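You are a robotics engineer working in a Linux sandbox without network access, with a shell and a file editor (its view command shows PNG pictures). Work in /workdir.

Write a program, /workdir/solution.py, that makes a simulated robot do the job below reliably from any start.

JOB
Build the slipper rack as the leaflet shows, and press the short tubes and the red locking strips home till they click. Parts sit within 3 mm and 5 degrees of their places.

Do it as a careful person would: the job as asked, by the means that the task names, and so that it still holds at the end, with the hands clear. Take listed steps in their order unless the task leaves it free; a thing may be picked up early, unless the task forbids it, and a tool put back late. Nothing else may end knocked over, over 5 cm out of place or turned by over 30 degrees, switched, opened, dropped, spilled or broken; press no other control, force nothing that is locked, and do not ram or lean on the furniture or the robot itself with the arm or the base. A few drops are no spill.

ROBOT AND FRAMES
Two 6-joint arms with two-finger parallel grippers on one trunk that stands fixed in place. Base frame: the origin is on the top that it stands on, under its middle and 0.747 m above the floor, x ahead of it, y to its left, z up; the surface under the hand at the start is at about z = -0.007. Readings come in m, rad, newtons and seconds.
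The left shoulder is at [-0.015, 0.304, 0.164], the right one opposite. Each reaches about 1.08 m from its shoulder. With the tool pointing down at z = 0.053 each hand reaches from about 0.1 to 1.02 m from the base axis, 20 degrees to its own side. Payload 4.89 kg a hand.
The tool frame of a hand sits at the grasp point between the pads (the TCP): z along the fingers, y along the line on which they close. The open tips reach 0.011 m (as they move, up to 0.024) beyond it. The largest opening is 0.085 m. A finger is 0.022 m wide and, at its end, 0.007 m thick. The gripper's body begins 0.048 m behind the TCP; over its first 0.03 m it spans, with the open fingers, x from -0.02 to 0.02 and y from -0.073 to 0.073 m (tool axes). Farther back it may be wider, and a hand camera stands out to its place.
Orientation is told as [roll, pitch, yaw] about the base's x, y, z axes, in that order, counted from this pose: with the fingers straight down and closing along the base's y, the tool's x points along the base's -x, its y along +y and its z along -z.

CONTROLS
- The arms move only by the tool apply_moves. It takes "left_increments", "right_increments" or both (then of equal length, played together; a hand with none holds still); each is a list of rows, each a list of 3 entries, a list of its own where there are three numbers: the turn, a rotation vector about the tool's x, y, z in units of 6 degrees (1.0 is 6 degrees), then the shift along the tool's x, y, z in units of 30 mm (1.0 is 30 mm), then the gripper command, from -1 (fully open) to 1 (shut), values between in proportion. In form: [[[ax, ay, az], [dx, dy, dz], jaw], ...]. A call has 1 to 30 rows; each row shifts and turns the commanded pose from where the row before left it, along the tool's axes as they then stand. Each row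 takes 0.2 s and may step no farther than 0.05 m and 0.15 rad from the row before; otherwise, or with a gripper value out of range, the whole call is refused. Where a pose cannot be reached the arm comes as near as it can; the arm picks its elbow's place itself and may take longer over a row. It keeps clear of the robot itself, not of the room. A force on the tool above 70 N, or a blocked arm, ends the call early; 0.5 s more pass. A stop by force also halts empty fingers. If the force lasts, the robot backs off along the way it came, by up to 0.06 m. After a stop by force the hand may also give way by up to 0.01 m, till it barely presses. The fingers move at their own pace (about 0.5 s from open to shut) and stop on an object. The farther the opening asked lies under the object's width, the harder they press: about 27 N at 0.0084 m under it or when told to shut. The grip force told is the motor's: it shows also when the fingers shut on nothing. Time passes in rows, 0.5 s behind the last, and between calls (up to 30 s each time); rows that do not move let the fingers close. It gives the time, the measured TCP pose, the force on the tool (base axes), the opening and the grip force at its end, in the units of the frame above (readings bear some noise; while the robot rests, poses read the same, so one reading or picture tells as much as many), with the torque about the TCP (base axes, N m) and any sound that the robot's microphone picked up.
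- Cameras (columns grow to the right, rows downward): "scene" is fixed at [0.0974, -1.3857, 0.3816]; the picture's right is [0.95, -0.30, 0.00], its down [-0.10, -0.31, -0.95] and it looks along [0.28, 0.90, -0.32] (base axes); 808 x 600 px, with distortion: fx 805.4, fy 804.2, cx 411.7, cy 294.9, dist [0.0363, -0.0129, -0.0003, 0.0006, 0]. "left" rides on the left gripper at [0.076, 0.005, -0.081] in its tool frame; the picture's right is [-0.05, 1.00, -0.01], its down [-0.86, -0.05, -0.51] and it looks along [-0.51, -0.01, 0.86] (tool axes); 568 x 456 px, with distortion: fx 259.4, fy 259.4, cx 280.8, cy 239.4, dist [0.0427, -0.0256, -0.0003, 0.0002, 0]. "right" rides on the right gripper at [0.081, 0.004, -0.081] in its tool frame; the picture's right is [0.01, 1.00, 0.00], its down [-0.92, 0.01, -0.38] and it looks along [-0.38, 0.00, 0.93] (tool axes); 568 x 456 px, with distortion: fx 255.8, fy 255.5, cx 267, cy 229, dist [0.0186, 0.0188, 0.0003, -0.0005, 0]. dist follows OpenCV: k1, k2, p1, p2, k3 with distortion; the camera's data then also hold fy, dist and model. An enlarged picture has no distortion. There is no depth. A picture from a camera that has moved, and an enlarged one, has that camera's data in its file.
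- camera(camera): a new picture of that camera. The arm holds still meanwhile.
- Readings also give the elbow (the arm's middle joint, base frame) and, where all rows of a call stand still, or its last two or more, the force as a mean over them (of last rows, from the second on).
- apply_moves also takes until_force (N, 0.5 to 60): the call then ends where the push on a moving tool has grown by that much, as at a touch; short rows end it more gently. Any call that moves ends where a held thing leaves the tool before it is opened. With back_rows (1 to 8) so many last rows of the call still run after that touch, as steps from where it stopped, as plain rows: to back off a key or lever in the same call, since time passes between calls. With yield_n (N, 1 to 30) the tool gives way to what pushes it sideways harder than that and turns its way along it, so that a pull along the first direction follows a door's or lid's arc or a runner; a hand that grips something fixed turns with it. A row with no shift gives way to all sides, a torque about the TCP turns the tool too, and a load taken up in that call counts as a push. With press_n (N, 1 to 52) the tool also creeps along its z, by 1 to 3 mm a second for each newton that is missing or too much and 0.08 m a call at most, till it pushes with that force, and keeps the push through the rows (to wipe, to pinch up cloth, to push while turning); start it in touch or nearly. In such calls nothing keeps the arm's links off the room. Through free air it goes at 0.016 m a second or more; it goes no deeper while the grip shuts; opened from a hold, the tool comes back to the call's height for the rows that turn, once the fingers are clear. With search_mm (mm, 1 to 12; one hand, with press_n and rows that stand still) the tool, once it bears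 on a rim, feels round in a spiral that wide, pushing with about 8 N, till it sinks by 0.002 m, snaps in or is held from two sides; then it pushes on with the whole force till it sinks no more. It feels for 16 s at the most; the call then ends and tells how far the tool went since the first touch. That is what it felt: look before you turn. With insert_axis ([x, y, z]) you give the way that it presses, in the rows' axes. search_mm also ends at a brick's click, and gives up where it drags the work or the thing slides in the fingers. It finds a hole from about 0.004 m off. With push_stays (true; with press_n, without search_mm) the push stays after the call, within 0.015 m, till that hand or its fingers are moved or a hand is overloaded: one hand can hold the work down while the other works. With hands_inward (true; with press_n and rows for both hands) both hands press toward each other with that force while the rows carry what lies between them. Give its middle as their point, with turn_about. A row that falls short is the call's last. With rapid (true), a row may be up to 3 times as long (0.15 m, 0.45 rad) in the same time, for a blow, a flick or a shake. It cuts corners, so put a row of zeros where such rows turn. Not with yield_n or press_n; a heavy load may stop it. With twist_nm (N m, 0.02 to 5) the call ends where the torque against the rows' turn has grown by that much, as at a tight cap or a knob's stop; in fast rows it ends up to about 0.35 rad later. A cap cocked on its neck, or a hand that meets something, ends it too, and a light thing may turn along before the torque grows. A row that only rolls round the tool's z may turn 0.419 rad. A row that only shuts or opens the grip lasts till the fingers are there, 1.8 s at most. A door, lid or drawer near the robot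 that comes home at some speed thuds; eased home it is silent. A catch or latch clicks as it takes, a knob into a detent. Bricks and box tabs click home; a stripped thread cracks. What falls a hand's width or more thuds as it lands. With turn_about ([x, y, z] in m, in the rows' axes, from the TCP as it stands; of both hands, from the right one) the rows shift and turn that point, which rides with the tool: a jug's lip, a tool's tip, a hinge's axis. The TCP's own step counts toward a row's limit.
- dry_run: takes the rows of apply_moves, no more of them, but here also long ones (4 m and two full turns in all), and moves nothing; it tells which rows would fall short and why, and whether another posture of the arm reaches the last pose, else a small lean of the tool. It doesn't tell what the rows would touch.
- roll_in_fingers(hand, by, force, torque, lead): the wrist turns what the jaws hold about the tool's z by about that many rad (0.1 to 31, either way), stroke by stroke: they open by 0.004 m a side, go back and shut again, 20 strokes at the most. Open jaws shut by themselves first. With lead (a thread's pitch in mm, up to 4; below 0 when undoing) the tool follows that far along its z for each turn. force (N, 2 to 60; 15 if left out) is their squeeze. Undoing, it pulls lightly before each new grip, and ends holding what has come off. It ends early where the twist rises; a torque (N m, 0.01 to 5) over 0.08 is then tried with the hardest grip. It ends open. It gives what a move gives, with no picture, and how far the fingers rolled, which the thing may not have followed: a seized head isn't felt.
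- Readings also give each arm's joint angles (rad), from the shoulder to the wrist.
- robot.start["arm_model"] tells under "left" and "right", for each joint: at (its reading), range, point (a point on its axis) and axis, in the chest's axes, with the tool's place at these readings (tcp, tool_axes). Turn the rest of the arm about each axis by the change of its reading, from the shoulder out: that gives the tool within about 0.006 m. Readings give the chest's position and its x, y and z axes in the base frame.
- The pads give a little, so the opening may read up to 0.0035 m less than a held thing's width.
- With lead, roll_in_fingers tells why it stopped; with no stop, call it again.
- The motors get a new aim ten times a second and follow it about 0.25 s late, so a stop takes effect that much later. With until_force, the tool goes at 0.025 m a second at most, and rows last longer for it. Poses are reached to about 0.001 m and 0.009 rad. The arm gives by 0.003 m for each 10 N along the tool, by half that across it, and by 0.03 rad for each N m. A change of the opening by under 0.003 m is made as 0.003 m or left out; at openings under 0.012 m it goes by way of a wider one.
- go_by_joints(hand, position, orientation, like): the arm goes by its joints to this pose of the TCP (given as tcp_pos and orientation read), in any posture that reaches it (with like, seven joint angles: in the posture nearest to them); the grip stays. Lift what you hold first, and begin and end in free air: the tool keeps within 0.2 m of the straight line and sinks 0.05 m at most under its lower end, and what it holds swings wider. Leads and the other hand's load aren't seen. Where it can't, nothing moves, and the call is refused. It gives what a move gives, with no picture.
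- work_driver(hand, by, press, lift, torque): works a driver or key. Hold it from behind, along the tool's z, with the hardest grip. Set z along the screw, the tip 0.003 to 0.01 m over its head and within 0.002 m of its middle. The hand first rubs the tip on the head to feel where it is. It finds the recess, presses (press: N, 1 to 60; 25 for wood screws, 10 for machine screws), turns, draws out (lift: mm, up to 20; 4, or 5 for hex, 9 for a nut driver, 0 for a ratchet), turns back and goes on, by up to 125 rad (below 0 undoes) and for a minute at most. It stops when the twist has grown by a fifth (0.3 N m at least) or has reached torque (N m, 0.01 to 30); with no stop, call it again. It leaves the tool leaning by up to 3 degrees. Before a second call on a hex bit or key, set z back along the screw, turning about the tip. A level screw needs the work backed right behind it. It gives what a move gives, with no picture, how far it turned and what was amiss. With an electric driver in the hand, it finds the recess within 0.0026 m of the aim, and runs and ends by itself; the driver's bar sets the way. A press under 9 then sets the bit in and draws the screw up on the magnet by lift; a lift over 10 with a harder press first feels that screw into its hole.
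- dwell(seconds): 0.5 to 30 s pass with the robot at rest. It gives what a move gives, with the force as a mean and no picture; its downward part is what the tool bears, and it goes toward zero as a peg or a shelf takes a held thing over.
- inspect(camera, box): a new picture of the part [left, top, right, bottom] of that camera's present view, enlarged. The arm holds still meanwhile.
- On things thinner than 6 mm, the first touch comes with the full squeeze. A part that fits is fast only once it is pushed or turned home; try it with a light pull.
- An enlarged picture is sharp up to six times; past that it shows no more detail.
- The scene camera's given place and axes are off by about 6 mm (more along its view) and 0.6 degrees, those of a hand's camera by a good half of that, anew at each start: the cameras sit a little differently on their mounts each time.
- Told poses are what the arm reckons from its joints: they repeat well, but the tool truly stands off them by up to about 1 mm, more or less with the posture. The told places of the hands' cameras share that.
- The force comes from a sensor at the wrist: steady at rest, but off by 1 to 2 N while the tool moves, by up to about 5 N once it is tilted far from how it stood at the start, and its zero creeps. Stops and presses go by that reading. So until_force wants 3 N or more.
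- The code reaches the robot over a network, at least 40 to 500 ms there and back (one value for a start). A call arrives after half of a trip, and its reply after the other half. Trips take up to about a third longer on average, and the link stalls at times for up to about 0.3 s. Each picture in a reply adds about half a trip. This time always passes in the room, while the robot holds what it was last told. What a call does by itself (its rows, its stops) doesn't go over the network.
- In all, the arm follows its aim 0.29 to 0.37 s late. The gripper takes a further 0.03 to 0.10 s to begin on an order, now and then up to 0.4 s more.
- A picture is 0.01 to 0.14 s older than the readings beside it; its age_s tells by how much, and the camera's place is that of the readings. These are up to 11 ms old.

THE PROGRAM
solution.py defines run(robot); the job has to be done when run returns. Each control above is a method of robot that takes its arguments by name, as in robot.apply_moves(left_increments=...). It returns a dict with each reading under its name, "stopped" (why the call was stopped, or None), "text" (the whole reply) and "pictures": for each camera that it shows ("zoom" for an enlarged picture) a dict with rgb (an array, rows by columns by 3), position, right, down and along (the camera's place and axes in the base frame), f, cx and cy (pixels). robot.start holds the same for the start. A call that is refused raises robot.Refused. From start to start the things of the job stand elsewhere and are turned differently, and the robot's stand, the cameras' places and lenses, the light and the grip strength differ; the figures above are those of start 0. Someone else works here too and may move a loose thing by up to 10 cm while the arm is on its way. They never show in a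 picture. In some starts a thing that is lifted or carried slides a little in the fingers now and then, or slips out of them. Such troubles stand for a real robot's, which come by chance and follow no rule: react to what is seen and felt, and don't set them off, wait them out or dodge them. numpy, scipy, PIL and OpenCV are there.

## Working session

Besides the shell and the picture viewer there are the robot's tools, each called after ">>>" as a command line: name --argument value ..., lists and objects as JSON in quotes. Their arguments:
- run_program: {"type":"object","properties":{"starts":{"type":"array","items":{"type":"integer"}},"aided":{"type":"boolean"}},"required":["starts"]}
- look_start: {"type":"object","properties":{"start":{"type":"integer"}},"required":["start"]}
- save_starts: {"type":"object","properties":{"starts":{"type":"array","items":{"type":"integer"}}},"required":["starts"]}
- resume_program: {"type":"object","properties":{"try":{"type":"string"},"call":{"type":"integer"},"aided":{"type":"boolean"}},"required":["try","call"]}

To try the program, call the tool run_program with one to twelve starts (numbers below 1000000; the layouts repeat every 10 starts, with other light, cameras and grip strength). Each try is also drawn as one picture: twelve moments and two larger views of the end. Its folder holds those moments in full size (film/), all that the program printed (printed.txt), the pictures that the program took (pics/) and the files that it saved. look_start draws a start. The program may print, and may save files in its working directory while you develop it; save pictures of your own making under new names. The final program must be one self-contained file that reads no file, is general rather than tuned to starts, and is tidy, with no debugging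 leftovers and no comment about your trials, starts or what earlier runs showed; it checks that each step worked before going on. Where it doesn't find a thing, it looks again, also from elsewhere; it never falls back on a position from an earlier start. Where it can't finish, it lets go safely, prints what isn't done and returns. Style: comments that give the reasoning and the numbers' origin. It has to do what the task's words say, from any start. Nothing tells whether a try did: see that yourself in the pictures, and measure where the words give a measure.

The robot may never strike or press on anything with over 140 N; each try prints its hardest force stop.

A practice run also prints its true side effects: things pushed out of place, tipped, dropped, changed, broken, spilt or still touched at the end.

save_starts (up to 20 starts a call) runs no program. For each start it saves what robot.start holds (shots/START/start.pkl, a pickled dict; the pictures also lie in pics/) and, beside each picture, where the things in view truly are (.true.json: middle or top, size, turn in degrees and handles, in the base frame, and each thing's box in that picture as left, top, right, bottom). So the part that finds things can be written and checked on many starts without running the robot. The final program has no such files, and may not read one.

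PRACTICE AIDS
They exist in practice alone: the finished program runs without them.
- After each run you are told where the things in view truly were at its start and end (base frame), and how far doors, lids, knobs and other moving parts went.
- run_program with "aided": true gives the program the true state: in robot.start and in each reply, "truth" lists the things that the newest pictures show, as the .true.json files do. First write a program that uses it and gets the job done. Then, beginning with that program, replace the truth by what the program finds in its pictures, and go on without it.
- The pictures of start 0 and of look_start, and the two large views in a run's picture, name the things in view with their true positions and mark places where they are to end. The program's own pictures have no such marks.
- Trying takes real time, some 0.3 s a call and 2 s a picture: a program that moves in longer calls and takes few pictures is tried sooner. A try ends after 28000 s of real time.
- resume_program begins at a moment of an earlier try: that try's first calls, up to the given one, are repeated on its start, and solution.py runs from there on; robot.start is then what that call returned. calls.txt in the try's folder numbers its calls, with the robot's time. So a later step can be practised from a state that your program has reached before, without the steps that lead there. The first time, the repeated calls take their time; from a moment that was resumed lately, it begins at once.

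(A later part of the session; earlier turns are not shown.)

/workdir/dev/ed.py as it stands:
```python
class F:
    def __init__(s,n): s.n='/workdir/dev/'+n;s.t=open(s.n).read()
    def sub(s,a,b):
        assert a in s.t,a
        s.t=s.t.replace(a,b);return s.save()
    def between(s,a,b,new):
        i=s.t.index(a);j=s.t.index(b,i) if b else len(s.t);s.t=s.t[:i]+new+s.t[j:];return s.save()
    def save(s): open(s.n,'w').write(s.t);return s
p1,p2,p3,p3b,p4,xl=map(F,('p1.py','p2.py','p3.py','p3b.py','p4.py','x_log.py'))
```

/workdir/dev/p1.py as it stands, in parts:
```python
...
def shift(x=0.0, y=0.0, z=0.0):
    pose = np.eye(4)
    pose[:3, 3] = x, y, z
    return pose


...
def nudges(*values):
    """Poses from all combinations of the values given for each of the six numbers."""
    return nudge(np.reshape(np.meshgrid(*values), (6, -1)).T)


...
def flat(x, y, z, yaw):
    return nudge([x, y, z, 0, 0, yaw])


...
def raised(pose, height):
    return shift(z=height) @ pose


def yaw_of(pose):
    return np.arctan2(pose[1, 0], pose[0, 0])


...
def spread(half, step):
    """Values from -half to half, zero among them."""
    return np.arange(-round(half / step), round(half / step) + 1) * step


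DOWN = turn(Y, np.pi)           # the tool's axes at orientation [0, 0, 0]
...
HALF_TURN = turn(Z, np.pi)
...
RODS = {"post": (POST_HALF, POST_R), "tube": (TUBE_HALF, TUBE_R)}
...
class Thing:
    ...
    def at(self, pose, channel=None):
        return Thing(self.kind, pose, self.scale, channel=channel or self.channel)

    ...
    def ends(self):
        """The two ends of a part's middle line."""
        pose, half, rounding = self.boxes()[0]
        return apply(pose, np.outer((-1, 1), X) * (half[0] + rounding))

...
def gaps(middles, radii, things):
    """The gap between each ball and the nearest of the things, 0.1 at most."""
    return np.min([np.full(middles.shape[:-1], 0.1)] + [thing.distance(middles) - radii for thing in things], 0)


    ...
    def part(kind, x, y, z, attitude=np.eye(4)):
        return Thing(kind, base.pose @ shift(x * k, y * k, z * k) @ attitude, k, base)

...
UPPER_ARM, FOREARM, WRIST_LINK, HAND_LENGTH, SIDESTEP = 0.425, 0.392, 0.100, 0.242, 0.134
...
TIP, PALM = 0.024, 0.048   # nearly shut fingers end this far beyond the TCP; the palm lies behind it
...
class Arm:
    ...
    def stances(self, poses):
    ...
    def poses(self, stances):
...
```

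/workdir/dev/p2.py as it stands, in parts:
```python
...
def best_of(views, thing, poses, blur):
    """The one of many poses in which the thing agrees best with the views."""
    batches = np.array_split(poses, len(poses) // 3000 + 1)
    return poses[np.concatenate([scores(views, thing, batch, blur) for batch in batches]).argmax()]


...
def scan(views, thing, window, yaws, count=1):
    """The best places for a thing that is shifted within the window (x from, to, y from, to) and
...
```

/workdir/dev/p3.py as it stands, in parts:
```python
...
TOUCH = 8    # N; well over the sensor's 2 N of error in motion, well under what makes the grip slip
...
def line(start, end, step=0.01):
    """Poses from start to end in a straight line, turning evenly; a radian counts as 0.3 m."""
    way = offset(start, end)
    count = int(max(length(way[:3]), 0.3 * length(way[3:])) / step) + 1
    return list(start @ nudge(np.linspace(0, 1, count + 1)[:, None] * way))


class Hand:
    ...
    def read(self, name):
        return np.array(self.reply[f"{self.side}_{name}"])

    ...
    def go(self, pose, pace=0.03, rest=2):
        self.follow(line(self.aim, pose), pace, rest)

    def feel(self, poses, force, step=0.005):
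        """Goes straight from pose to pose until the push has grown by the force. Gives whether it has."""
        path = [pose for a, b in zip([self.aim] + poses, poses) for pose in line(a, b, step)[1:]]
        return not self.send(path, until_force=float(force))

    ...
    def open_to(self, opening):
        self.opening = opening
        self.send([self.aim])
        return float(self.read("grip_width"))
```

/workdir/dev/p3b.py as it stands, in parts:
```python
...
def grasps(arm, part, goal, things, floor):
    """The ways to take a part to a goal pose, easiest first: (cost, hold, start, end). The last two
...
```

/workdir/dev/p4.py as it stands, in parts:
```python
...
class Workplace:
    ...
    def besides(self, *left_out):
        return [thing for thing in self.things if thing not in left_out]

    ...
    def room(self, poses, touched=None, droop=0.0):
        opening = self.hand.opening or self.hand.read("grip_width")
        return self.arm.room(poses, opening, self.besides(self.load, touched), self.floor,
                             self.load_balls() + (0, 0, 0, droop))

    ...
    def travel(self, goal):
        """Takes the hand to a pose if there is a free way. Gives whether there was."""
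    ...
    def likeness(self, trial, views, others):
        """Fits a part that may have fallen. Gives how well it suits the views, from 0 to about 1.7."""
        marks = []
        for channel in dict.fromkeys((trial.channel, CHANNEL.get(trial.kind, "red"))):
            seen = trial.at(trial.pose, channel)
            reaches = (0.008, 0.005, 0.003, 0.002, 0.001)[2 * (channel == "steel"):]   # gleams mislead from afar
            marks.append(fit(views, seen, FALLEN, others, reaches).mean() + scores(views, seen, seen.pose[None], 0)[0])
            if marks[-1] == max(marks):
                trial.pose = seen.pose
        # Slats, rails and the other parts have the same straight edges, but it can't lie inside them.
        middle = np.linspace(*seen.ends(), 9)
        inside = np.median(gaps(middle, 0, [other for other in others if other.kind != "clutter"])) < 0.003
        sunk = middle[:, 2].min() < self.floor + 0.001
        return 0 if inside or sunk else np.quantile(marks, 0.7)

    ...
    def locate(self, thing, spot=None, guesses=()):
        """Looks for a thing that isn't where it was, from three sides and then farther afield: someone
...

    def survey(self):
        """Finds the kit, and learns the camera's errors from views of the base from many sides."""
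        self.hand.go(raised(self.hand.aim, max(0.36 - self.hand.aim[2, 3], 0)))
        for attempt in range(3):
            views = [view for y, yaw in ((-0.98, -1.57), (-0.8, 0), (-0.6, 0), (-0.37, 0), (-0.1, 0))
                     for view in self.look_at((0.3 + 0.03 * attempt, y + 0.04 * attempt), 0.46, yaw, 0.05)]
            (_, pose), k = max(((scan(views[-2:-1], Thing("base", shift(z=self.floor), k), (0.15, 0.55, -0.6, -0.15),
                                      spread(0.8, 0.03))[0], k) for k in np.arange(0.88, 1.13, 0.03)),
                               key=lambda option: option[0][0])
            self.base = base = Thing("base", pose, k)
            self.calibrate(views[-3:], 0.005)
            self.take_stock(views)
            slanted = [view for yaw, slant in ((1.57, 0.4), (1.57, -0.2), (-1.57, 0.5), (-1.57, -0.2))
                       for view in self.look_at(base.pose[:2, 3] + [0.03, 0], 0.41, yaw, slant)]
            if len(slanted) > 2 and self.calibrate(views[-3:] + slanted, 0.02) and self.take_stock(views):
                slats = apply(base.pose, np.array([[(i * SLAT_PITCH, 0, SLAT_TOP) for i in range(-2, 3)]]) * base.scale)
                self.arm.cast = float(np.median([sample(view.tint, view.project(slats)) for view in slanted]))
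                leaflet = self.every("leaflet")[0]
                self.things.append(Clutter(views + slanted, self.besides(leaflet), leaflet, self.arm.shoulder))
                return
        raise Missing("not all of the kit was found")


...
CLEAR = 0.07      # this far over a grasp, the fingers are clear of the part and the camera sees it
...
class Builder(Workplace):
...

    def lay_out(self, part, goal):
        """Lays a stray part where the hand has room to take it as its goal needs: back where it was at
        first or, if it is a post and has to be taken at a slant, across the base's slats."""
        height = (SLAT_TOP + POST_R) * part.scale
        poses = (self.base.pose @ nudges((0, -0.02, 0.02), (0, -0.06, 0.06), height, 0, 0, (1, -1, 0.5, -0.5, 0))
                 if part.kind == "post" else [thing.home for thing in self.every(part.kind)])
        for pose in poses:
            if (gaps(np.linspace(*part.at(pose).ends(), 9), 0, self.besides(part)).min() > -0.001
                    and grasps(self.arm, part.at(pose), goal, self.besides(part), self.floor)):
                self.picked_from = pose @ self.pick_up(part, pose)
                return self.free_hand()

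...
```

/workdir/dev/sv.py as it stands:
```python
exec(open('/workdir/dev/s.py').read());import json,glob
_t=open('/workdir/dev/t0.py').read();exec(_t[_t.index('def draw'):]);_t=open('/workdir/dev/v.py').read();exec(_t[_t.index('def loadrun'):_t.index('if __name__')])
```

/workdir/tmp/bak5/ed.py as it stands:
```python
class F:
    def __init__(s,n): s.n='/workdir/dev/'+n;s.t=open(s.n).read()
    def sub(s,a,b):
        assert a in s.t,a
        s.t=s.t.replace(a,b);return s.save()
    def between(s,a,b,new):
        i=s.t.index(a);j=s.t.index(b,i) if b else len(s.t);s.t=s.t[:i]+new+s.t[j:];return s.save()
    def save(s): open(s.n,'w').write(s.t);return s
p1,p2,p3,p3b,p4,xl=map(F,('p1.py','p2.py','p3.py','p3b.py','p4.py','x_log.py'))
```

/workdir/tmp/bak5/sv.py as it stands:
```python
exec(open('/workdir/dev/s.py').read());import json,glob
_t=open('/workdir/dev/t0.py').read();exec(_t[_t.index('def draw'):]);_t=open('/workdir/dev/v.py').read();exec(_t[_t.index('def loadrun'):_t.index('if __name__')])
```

```bash
cd /workdir; cat > tmp/e.py <<'E'
exec(open('/workdir/dev/ed.py').read())
p4.sub('''    def survey(self):
        """Finds the kit, and learns the camera's errors from views of the base from many sides."""
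''','''    def unfold(self):
        """The arm may start out bent over backward, with its elbow low. Then it is swung up over its
        shoulder first, and only then round to the front."""
        hand, first = self.hand, float(self.hand.read("joint angles")[0])
        if abs(first - self.arm.stances([hand.pose])[0, 0]) < 0.5:
            return
        for heading, lean, fold in ((first, -0.9, 1), (first, -0.5, 1), (1, -0.45, 1.1), (-0.3, -0.3, 1.3)):
            wrist = WRIST_LINK + 1j * (UPPER_ARM / np.exp(1j * lean) + FOREARM / np.exp(1j * (lean + fold)))
            pose = self.arm.poses(np.array([[heading, wrist.real, wrist.imag, 0, np.pi / 2, heading]]))[0]
            hand.reply = self.robot.go_by_joints(hand="right", position=pose[:3, 3].tolist(), orientation=[0, 0, 0],
                                                 like=[heading, lean, 0, fold, lean + fold, np.pi / 2, heading])
            hand.aim = hand.pose

    def survey(self):
        """Finds the kit, and learns the camera's errors from views of the base from many sides."""
        self.unfold()
''')
p4.sub('''            (_, pose), k = max(((scan(views[-2:-1]''','''            if len(views) < 3:
                continue
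            (_, pose), k = max(((scan(views[-2:-1]''')
E
python3 tmp/e.py; grep -E "INDUCED|truly|find|close|locate" runs/032_start60/log.txt | cut -c1-190 | head -32; echo; grep -E "INDUCED|truly|find|close|locate" runs/032_start66/log.txt | cut -c1-190 | sed -n '1,36p'; cat dev/t7.py; sed -n '/def loadrun/,$p' dev/v.py
```

```text
 52   INDUCED DROP post 5 of 48 [266.9 -617.3 331.1]
 65   truly [('[265.0 -617.0 74.0]', 0)]
 77   find post True 1.38 [265.0 -616.9 73.9] | 1.38 [265.1 -616.8 74.0] | 0.84 [83.7 -506.7 2.8] | 0.52 [318.8 -540.9 42.9]
 77     close 69 1.55 [0.96 1.   0.97] [265.0 -616.9 74.3] TRUE-ERR [0.0 0.1 0.3]
 77   locate post   None [0.0 0.2 1.0 115.1 0.7 -0.9] TRUE-ERR [0.0 0.1 0.3]
108   INDUCED DROP post 14 of 48 [359.6 -604.9 378.1]
121   truly [('[348.0 -606.0 97.0]', 0)]
133   find post True 1.31 [347.4 -606.5 97.9] | 0.76 [330.2 -626.6 74.3] | 0.71 [427.2 -783.0 10.4] | 0.54 [485.6 -527.6 81.8]
133     close 125 1.52 [1.   1.   0.92] [347.4 -606.4 97.7] TRUE-ERR [-0.6 -0.4 0.7]
133   locate post   None [23.5 3.7 -31.7 -103.8 0.5 -0.4] TRUE-ERR [-0.6 -0.4 0.7]
165   INDUCED DROP post 17 of 48 [377.7 -458.7 377.4]
178   truly [('[410.0 -395.0 35.0]', 90)]
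214   find post False 0.89 [362.5 -297.4 31.2] | 0.85 [399.0 -427.1 31.5] | 0.75 [403.0 -591.8 99.1] | 0.72 [424.8 -354.3 36.8]
214     close 182 0.00 [0.34 0.41 0.41] [362.4 -296.9 28.0] TRUE-ERR [-47.6 98.1 -7.0] tilt 90
214     close 194 0.85 [0.68 0.64 0.65] [398.2 -428.7 35.3] TRUE-ERR [-11.8 -33.7 0.3] tilt 90
214     close 206 0.33 [0.1  0.41 0.22] [403.0 -591.9 98.1] TRUE-ERR [-11.0 13.1 24.1]
226   truly [('[410.0 -395.0 35.0]', 90)]
250   find post False 0.78 [281.2 -124.2 7.0] | 0.70 [388.0 -202.7 -0.8] | 0.66 [425.6 -355.9 33.1] | 0.65 [269.5 -267.1 84.2]
250     close 230 0.00 [0.41 0.71 0.78] [281.8 -128.8 4.0] TRUE-ERR [-176.2 103.2 -80.0]
250     close 242 0.69 [0.43 0.54 0.44] [384.8 -203.4 -2.5] TRUE-ERR [-73.2 28.6 -86.5]
262   truly [('[410.0 -395.0 35.0]', 90)]
262   find post False 0.66 [439.8 -867.7 6.0] | 0.62 [404.0 -788.1 3.3] | 0.54 [441.8 -582.0 43.4] | 0.52 [291.3 -550.9 100.9]
274   truly [('[410.0 -395.0 35.0]', 90)]
286   find post False 0.73 [426.8 -346.5 34.5] | 0.69 [388.2 -507.5 30.1] | 0.48 [257.2 -257.2 105.3] | 0.43 [373.9 -601.3 70.5]
286     close 278 0.62 [0.47 0.38 0.49] [426.0 -350.1 33.5] TRUE-ERR [16.0 44.9 -1.5] tilt 90
298   truly [('[410.0 -395.0 35.0]', 90)]
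322   find post False 1.00 [337.7 -405.9 30.6] | 0.93 [422.7 -472.9 30.9] | 0.62 [366.2 -604.9 76.3] | 0.60 [370.1 -525.1 90.8]
322     close 302 0.00 [0.57 0.41 0.43] [335.9 -402.3 28.3] TRUE-ERR [-74.1 -7.3 -6.7] tilt 90
322     close 314 0.00 [0.42 0.59 0.53] [421.9 -468.7 24.3] TRUE-ERR [11.9 -73.7 -10.7] tilt 90
334   truly [('[410.0 -395.0 35.0]', 90)]
358   find post False 1.05 [326.7 -334.5 51.1] | 0.89 [83.4 -507.4 -2.3] | 0.61 [381.6 -611.9 72.1] | 0.45 [289.0 -548.4 36.0]
358     close 338 0.66 [0.19 0.58 0.38] [329.1 -332.4 35.1] TRUE-ERR [-80.9 62.6 0.1] tilt 90

 58   INDUCED DROP post 6 of 36 [212.5 -534.9 347.0]
 71   truly [('[213.0 -535.0 68.0]', 0)]
 83   find post True 1.43 [212.8 -535.4 65.1] | 1.42 [212.8 -535.3 66.4] | 0.97 [92.3 -509.1 -2.4] | 0.50 [88.5 -392.5 28.0]
 83     close 75 1.49 [0.92 1.   0.95] [212.9 -535.2 67.3] TRUE-ERR [-0.1 -0.2 -0.7]
 83   locate post   None [0.5 0.2 -0.3 95.2 1.2 1.0] TRUE-ERR [-0.1 -0.2 -0.7]
111   INDUCED DROP post 15 of 48 [313.7 -545.4 363.5]
124   truly [('[295.0 -655.0 36.0]', 90), ('[303.0 -537.0 68.0]', 6)]
136   find post True 1.37 [295.7 -656.5 34.5] | 0.95 [153.2 -449.1 -1.6] | 0.70 [321.8 -471.4 90.0] | 0.69 [469.1 -467.8 72.7]
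136     close 128 1.46 [0.97 0.92 0.89] [295.3 -656.0 34.1] TRUE-ERR [0.3 -1.0 -1.9] tilt 90
136   locate post   None [-32.7 -112.7 -46.3 1202.2 1214.2 1204.9] TRUE-ERR [0.3 -1.0 -1.9] tilt 90
173   truly [('[302.0 -537.0 68.0]', 6)]
185   find post True 1.39 [303.0 -537.1 67.8] | 0.95 [368.7 -439.6 77.8] | 0.91 [154.8 -451.2 6.6] | 0.70 [117.7 -508.9 -3.4]
185     close 177 1.52 [0.91 1.   0.97] [302.8 -537.2 67.9] TRUE-ERR [0.8 -0.2 -0.1] tilt 6
185   locate post None [1.0 6.3 -0.2 -46.6 -4.1 108.2] TRUE-ERR [0.8 -0.2 -0.1] tilt 6
195   INDUCED DROP post 13 of 31 [348.1 -355.2 363.6]
208   truly [('[419.0 -340.0 33.0]', 90)]
220   find post True 1.32 [419.5 -339.7 31.6] | 1.04 [348.2 -263.5 28.1] | 0.74 [339.0 -525.5 87.2] | 0.66 [306.2 -213.7 74.4]
220     close 212 1.32 [0.92 0.99 0.93] [419.5 -339.9 32.1] TRUE-ERR [0.5 0.1 -0.9] tilt 90
220   locate post   None [-13.5 -163.3 164.3 2056.7 524.7 2031.4] TRUE-ERR [0.5 0.1 -0.9] tilt 90
248   truly [('[384.0 -336.0 33.0]', 90)]
260   find post True 1.39 [384.7 -336.4 32.0] | 1.03 [390.9 -331.0 46.2] | 0.89 [313.8 -235.0 28.3] | 0.86 [368.5 -313.3 35.3]
260     close 252 1.57 [0.99 0.96 0.99] [384.6 -336.7 31.8] TRUE-ERR [0.6 -0.7 -1.2] tilt 90
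260   locate post   None [-0.4 -0.3 1.7 -0.1 -0.6 2.6] TRUE-ERR [0.6 -0.7 -1.2] tilt 90
288   INDUCED DROP post 7 of 47 [346.2 -546.2 362.6]
301   truly [('[470.0 -583.0 3.0]', 90)]
313   find post True 1.46 [471.6 -583.2 1.3] | 1.07 [388.1 -370.0 70.5] | 0.79 [405.7 -455.9 79.6] | 0.79 [529.8 -623.9 9.6]
313     close 305 1.55 [0.91 0.96 0.96] [470.1 -583.2 2.7] TRUE-ERR [0.1 -0.2 -0.3] tilt 90
313   locate post   None [-65.0 -25.3 -126.0 1263.7 1173.1 1263.7] TRUE-ERR [0.1 -0.2 -1.1] tilt 90
344   INDUCED DROP bar 15 of 49 [327.5 -612.2 297.0]
357   truly [('[379.0 -568.0 32.0]', 108)]
357   find bar False 0.62 [369.0 -569.4 7.0] | 0.62 [488.1 -522.5 -7.9] | 0.38 [355.2 -557.2 -4.3] | 0.37 [397.0 -461.4 15.7]
369   truly [('[379.0 -568.0 32.0]', 108)]
369   find bar False 0.52 [399.2 -520.6 -5.9] | 0.43 [311.2 -429.9 13.9] | 0.40 [384.2 -525.9 -6.9] | 0.40 [365.7 -442.5 9.4]
381   truly [('[379.0 -568.0 32.0]', 108)]
381   find bar False 0.39 [231.8 -823.8 30.7] | 0.31 [268.2 -737.7 27.4] | 0.26 [119.4 -1000.2 40.8] | 0.24 [336.9 -829.5 -6.0]
393   truly [('[379.0 -568.0 32.0]', 108)]
# t7.py run n.. : wide stage of find_part offline
exec(open('/workdir/dev/sv.py').read())
TN={'bar':'side bar','strip':'locking strip','tube':'long tube','post':'short tube'}
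def one(run,f):
    L=loadrun(run);B=state(run,f['state']);V=[getview(run,L,n) for n in f['n']];part=B.things[f['part']];M=[];t0=time.time()
    def lk(t,v,o): r=Builder.likeness(B,t,v,o);M.append((r,t));return r
    B.likeness=lk;B.views_round=lambda *a:[];B.find_part(part,V,f['window'],f['guesses'])
    T=[t for t in f['truth'] if t['name']==TN[part.kind]]
    def e(t): 
        d=min([t.pose[:3,3]-q['centre'] for q in T],key=length,default=np.ones(3));return '*'+mm(d)+'%.0f'%np.degrees(np.arccos(abs(t.pose[2,0]))) if length(d)<.025 else mm(t.pose[:3,3].round(2))
    print(run[-2:],f['n'][0],part.kind,' | '.join('%.2f %s'%(r,e(t)) for r,t in sorted(M,key=lambda m:-m[0])[:3]).replace('.0 ',' '),'%.0fs'%(time.time()-t0),flush=True)
from multiprocessing import Pool
Pool(2).starmap(one,[(r,f) for r in sys.argv[2:] for f in loadrun(r)['finds'] if f['state']['things'][f['part']]['kind'] in sys.argv[1]],1)
def loadrun(run):
    return pickle.load(open(f'/workdir/runs/{run}/log.pkl','rb'))
def getview(run,L,n,mount=None):
    F=sorted(glob.glob(f'/workdir/runs/{run}/pics/*.png'),key=lambda g:int(g.split('/')[-1].split('_')[0]));f=F[len(F)-len(L['pics'])+list(L['pics']).index(n)]
    p=json.load(open(f[:-4]+'.json'));p['rgb']=cv2.imread(f)[...,::-1].copy();m=Arm.__new__(Arm);q=L['fits'][-1];m.camera=inv(L['pics'][n][0])@camera_pose(p);m.zeros=q.get('zeros',np.zeros(4));m.shoulder=q.get('shoulder',np.array([.06,-.42,.164]));m.cast=(list(L['state'].values())+[{}])[0].get('cast',.035)
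    m.mount=q['mount'] if mount is None else mount
    if 'zoom' in f:
        w=getview(run,L,list(L['pics'])[list(L['pics']).index(n)-1]);z=View(p,L['pics'][n][1],m);g=np.dstack(np.meshgrid(np.arange(0,568,4),np.arange(0,456,4)))
        q=w.project(apply(z.pose,np.dstack([(g-z.centre)/z.focal,g[...,0]*0+1])));p['rgb']=np.clip(p['rgb']*(sample(w.rgb,q).mean((0,1))/p['rgb'].mean((0,1))),0,255).round().astype(np.uint8)
    m.cast=(list(L['state'].values())+[{}])[0].get('cast',.035)
    v=View(p,L['pics'][n][1],m);v.raw=p['rgb'];v.n=n;return v
if __name__=='__main__':
    # v.py run cols zoom n n n   (negative n: no overlay)
    run=sys.argv[1];L=loadrun(run);ims=[]
    for n in map(int,sys.argv[4:]):
        v=getview(run,L,abs(n));im=draw(v,[Thing(f['kind'],f['after'],f['k']) for f in L['fits'] if n in f['n']],float(sys.argv[3]));cv2.putText(im,str(n),(3,14),0,.5,(0,255,255));ims.append(im)
    show(ims,int(sys.argv[2]))
```

```bash
cd /workdir && python3 dev/v.py 032_start60 3 1 -170 -194 -198 && cp tmp/a.png tmp/b.png; python3 dev/v.py 032_start66 3 1 -349 -353 -357; python3 -c "
import cv2,numpy as np
cv2.imwrite('tmp/a.png',np.vstack([cv2.imread('tmp/b.png'),cv2.imread('tmp/a.png')]))"
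```

```text
(no output)
```

View /workdir/tmp/a.png

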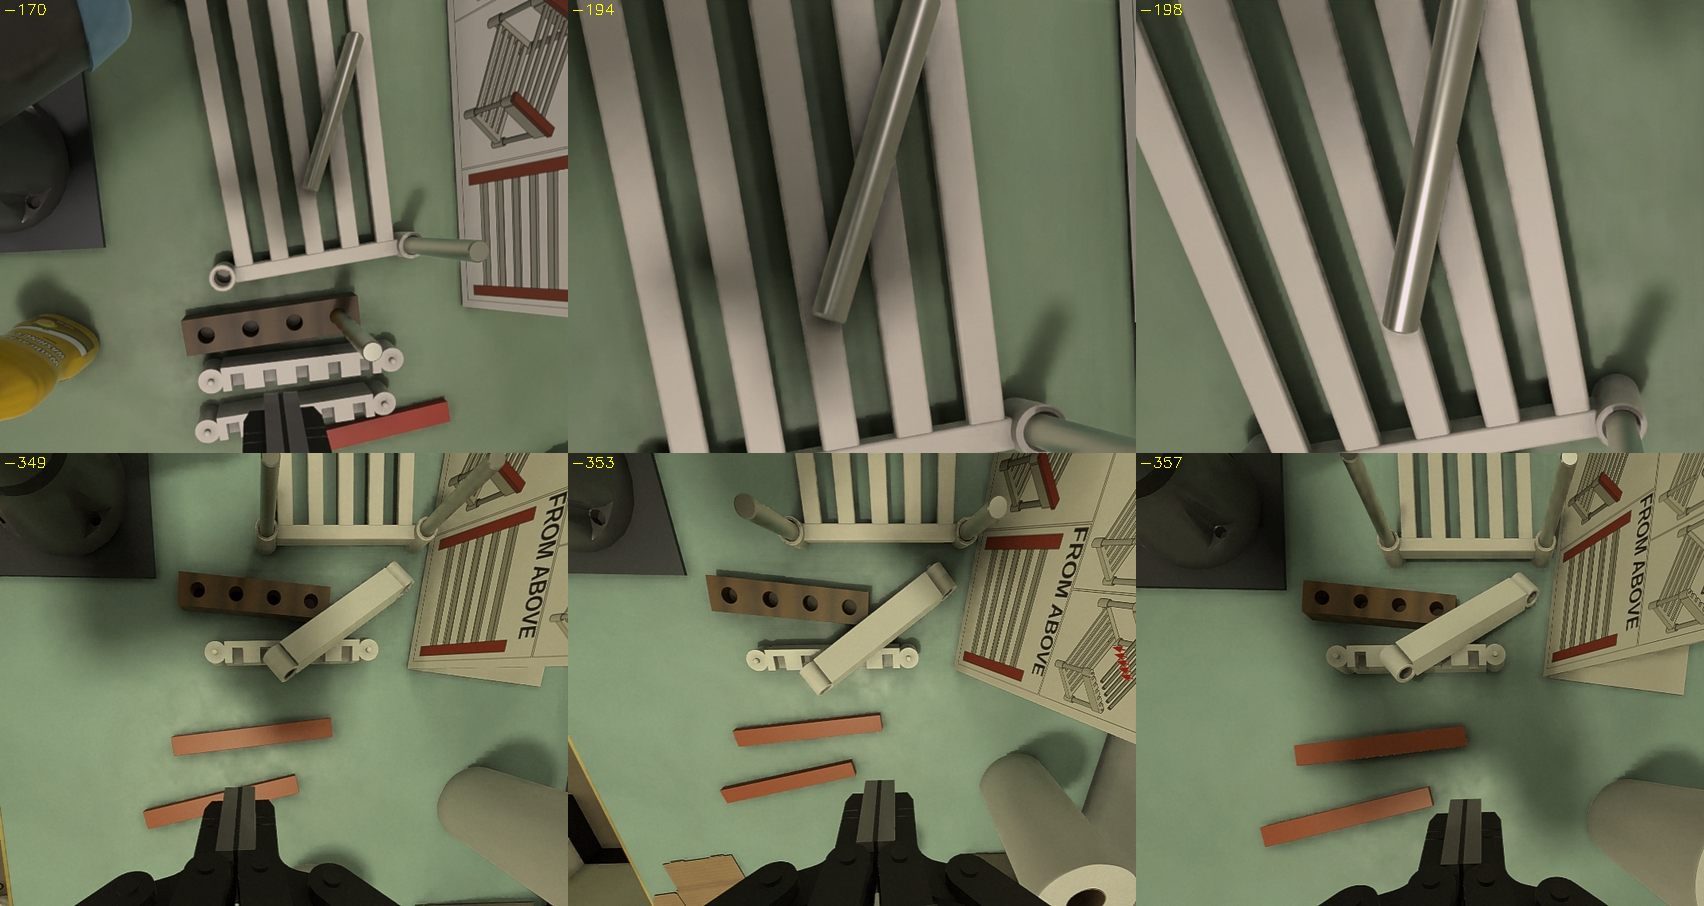

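```bash
cd /workdir && cat > tmp/e.py <<'E'
exec(open('/workdir/dev/ed.py').read())
p4.sub('''            reaches = (0.008, 0.005, 0.003, 0.002, 0.001)[2 * (channel == "steel"):]   # gleams mislead from afar
''','''            reaches = (0.008, 0.005, 0.003, 0.002, 0.001)
            if channel == "steel":   # gleams mislead from afar, but the ends show even against white
                seen.pose = best_of(views, seen, seen.pose @ nudges(spread(0.06, 0.001), 0, 0, 0, 0, 0), 0)
                reaches = reaches[2:]
''')
p4.sub('''    def lay_out(self''','''    def shove(self, rod, goal):
        """Pushes a rod that lies against something along itself with the shut fingers, till it can be
        taken to the goal."""
        hand, others = self.hand, self.besides(rod)
        half, radius = np.multiply(RODS[rod.kind], rod.scale)
        hand.open_to(0)
        for distance, pose in itertools.product(np.arange(0.03, 0.2, 0.03), (rod.pose, rod.pose @ HALF_TURN)):
            shoved = rod.at(pose @ shift(distance))
            if (gaps(np.linspace(pose[:3, 3], shoved.ends()[1], 20), radius, others).min() < -0.004
                    or not grasps(self.arm, shoved, goal, others, self.floor)):
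                continue
            starts = [flat(*(pose @ shift(-half - 0.02, aside))[:3, 3], yaw_of(pose) + yaw) @ DOWN
                      @ shift(z=0.002 - TIP) for aside in (0, 0.007, -0.007) for yaw in np.arange(4) * np.pi / 2]
            path = max((line(raised(start, CLEAR), start) + [shift(*(distance + 0.015) * pose[:3, 0]) @ start]
                        for start in starts), key=lambda path: self.room(path + line(*path[-2:]), rod))
            if self.room(path + line(*path[-2:]), rod) > 0 and self.travel(path[0]):
                hand.feel(path[-2:], TOUCH)
                hand.go(raised(hand.aim, CLEAR))
                rod.pose = shoved.pose
                return self.locate(rod)

    def lay_out(self''')
p4.sub('''                self.picked_from = pose @ self.pick_up''','''                if part.kind in RODS and not grasps(self.arm, part, pose, self.besides(part), self.floor):
                    self.shove(part, pose)
                self.picked_from = pose @ self.pick_up''')
E
python3 tmp/e.py; time python3 dev/t7.py post,tube 032_start60 032_start63 032_start66 029_start100 029_start106 027_start43 025_start43 2>&1 | cut -c1-150; grep -E "INDUCED|truly|find|close|locate|build_in" runs/032_start63/log.txt | cut -c1-170
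```

```text
60 57 post 1.38 *[0 0.1 -0.0]0 | 1.38 *[0 0.1 -0.0]0 | 0.90 [80 -510 0.0] 8s
60 113 post 1.31 *[-0.6 -0.5 0.9]0 | 0.48 [390 -630 50.0] | 0.47 [400 -590 30.0] 8s
60 170 post 1.18 *[-0 -0.6 -1.0]88 | 0.90 *[3.4 -1.1 -1.4]88 | 0.77 [400 -590 100.0] 7s
60 218 post 0.85 *[4.4 -2.3 2.2]88 | 0.82 [340 -210 -0.0] | 0.78 [280 -130 10.0] 7s
60 254 post 0.66 [400 -790 0.0] | 0.43 [290 -550 100.0] | 0.43 [410 -690 40.0] 7s
60 266 post 0.96 *[4 -1.4 4.4]85 | 0.85 *[6.6 11.1 -0.3]2 | 0.78 *[-4 -7.7 4.6]75 7s
60 290 post 1.19 [340 -460 30.0] | 0.98 [420 -450 30.0] | 0.68 [370 -630 70.0] 7s
60 326 post 1.06 [330 -350 40.0] | 0.88 [80 -510 -0.0] | 0.61 [380 -610 70.0] 7s
60 398 post 0.74 [420 -990 -0.0] | 0.74 [410 -820 10.0] | 0.74 [460 -870 50.0] 5s
60 362 post 0.84 [320 80 10.0] | 0.70 [430 -30 30.0] | 0.65 [280 120 40.0] 7s
63 63 post 1.43 *[-1.2 1.1 1.0]0 | 1.41 *[-1 1.1 1.0]0 | 0.97 [30 -510 0.0] 7s
63 119 post 1.28 *[0.7 0.2 4.3]89 | 1.01 [90 -510 0.0] | 0.97 [150 -450 0.0] 6s
63 154 post 1.49 *[-0.5 1.3 0.1]6 | 0.96 [90 -510 0.0] | 0.95 [330 -480 80.0] 6s
63 209 post 1.51 *[-0.5 0.6 1.1]90 | 0.99 *[-1.2 -24.6 0.8]88 | 0.93 [300 -440 30.0] 7s
66 63 post 1.41 *[-0.2 -0.2 -1.0]0 | 1.41 *[-0.2 -0.2 -1.0]0 | 0.96 [90 -510 0.0] 7s
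66 116 post 1.42 *[0.7 -1.5 -1.4]90 | 1.00 [150 -450 -0.0] | 0.71 [300 -620 30.0] 6s
66 165 post 1.38 *[0.9 -0.1 -0.2]6 | 0.95 [370 -440 80.0] | 0.90 [150 -450 0.0] 5s
66 200 post 1.31 *[0.5 0.3 -1.4]90 | 1.04 [350 -260 30.0] | 0.73 [340 -530 90.0] 7s
66 240 post 1.38 *[0.7 -0.5 -1.0]90 | 1.10 *[8.7 1.9 12.3]88 | 1.00 *[-3.7 2.7 10.0]70 7s
00 245 tube 1.40 *[0.8 -0.1 0.8]84 | 0.74 [410 -370 50.0] | 0.73 [370 -360 40.0] 3s
66 293 post 1.48 *[1.5 -0.2 -1.7]90 | 1.08 [390 -370 70.0] | 0.90 [540 -630 10.0] 7s
06 316 tube 1.41 *[0.1 0.3 0.7]86 | 0.82 *[4.6 5.2 21.9]80 | 0.72 [500 -10 30.0] 3s
06 348 tube 1.41 *[0.1 0.2 0.7]86 | 0.94 [300 -80 0.0] | 0.72 [320 90 10.0] 3s
43 416 tube 1.36 *[0.7 0.2 0.1]89 | 1.13 *[0.6 1.3 -4.7]90 | 0.66 [230 -180 10.0] 3s
43 261 post 1.39 *[-0.8 -0 0.8]90 | 1.21 *[-0.7 0 0.8]90 | 1.05 *[0.8 -3.6 12.7]90 4s
43 469 tube 1.44 *[-0.7 1 -0.4]90 | 1.02 *[-1 1 -5.2]89 | 0.68 [400 -390 150.0] 3s
43 524 tube 1.36 *[0.8 0.3 1.2]90 | 1.01 *[0.5 -0.8 -7.6]88 | 0.77 *[-6.5 1.4 15.8]78 3s
43 578 tube 1.38 *[-0.7 0.2 1.5]89 | 1.03 *[-0.8 -1.9 -5.4]87 | 0.67 [470 -100 10.0] 3s
43 633 tube 1.32 *[-0.6 1.5 -1.3]89 | 1.13 *[-2 -1 -4.5]89 | 0.79 *[8.3 5 19.5]77 3s
 47 > build_in post [91.3 132.6 80.7]
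 58   INDUCED DROP post 5 of 36 [180.0 -584.5 310.9]
 71   truly [('[180.0 -585.0 62.0]', 0)]
 83   find post True 1.43 [178.9 -583.9 63.0] | 1.41 [179.0 -583.9 63.0] | 0.95 [27.6 -506.9 1.5] | 0.84 [102.5 -507.0 2.9]
 83     close 75 1.49 [0.95 1.   0.96] [179.2 -584.3 63.5] TRUE-ERR [-0.8 0.7 1.5]
 83   locate post   None [0.4 0.3 -0.6 -31.1 -1.9 0.5] TRUE-ERR [-0.8 0.7 1.5]
 83 > build_in post [91.3 132.6 80.7]
103 > build_in post [91.3 -132.6 80.7]
114   INDUCED DROP post 12 of 40 [274.8 -593.8 360.2]
127   truly [('[251.0 -644.0 -2.0]', 90), ('[318.0 -583.0 63.0]', 6)]
139   find post True 1.28 [251.8 -643.7 2.3] | 1.00 [151.7 -446.8 3.6] | 0.99 [91.0 -506.9 2.7] | 0.98 [360.9 -436.8 84.4]
139     close 131 1.28 [0.67 1.   1.  ] [251.0 -643.0 -1.8] TRUE-ERR [-0.0 1.0 0.2] tilt 90
139   locate post   None [-64.4 -57.7 -26.5 39.3 1570.4 39.3] TRUE-ERR [-0.0 1.0 0.6] tilt 90
139 > build_in post [91.3 -132.6 80.7]
139 > build_in post [91.3 -132.6 80.7]
139 > build_in post [91.3 -132.6 80.7]
149   INDUCED DROP post 6 of 28 [267.7 -586.5 337.6]
162   truly [('[274.0 -590.0 63.0]', 6)]
174   find post True 1.51 [273.5 -588.7 63.1] | 0.97 [330.1 -482.7 75.4] | 0.91 [151.2 -446.5 2.2] | 0.90 [91.2 -506.9 1.9]
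174     close 166 1.55 [0.97 0.99 0.99] [273.5 -589.1 63.4] TRUE-ERR [-0.5 0.9 0.4] tilt 6
174   locate post   None [0.4 4.5 4.6 167.8 -75.1 79.4] TRUE-ERR [-0.5 0.9 0.4] tilt 6
174 > build_in post [91.3 -132.6 80.7]
194 > build_in post [-91.3 132.6 80.7]
194 > build_in post [-91.3 132.6 80.7]
194 > build_in post [-91.3 132.6 80.7]
194 > build_in post [-91.3 132.6 80.7]
204   INDUCED DROP post 5 of 31 [312.6 -587.6 310.9]
217   truly [('[300.0 -522.0 28.0]', 90)]
229   find post True 1.50 [299.5 -521.4 29.1] | 0.98 [380.2 -483.9 74.3] | 0.92 [151.1 -446.4 2.3] | 0.87 [297.8 -450.1 40.7]
229     close 221 1.58 [0.95 0.92 0.95] [299.4 -521.8 29.1] TRUE-ERR [-0.6 0.2 1.1] tilt 90
229   locate post   None [-33.9 -66.0 12.6 -1504.8 985.3 -1498.5] TRUE-ERR [-0.6 0.2 1.1] tilt 90
229 > build_in post [-91.3 132.6 80.7]
249 > build_in post [-91.3 -132.6 80.7]
249 > build_in post [-91.3 -132.6 80.7]
249 > build_in post [-91.3 -132.6 80.7]
249 > build_in post [-91.3 -132.6 80.7]
249 > build_in post [-91.3 -132.6 80.7]
249 > build_in post [-91.3 -132.6 80.7]
249 > build_in post [-91.3 -132.6 80.7]
249 > build_in post [-91.3 -132.6 80.7]
real	1m25.785s
user	2m43.549s
sys	0m5.230s
```

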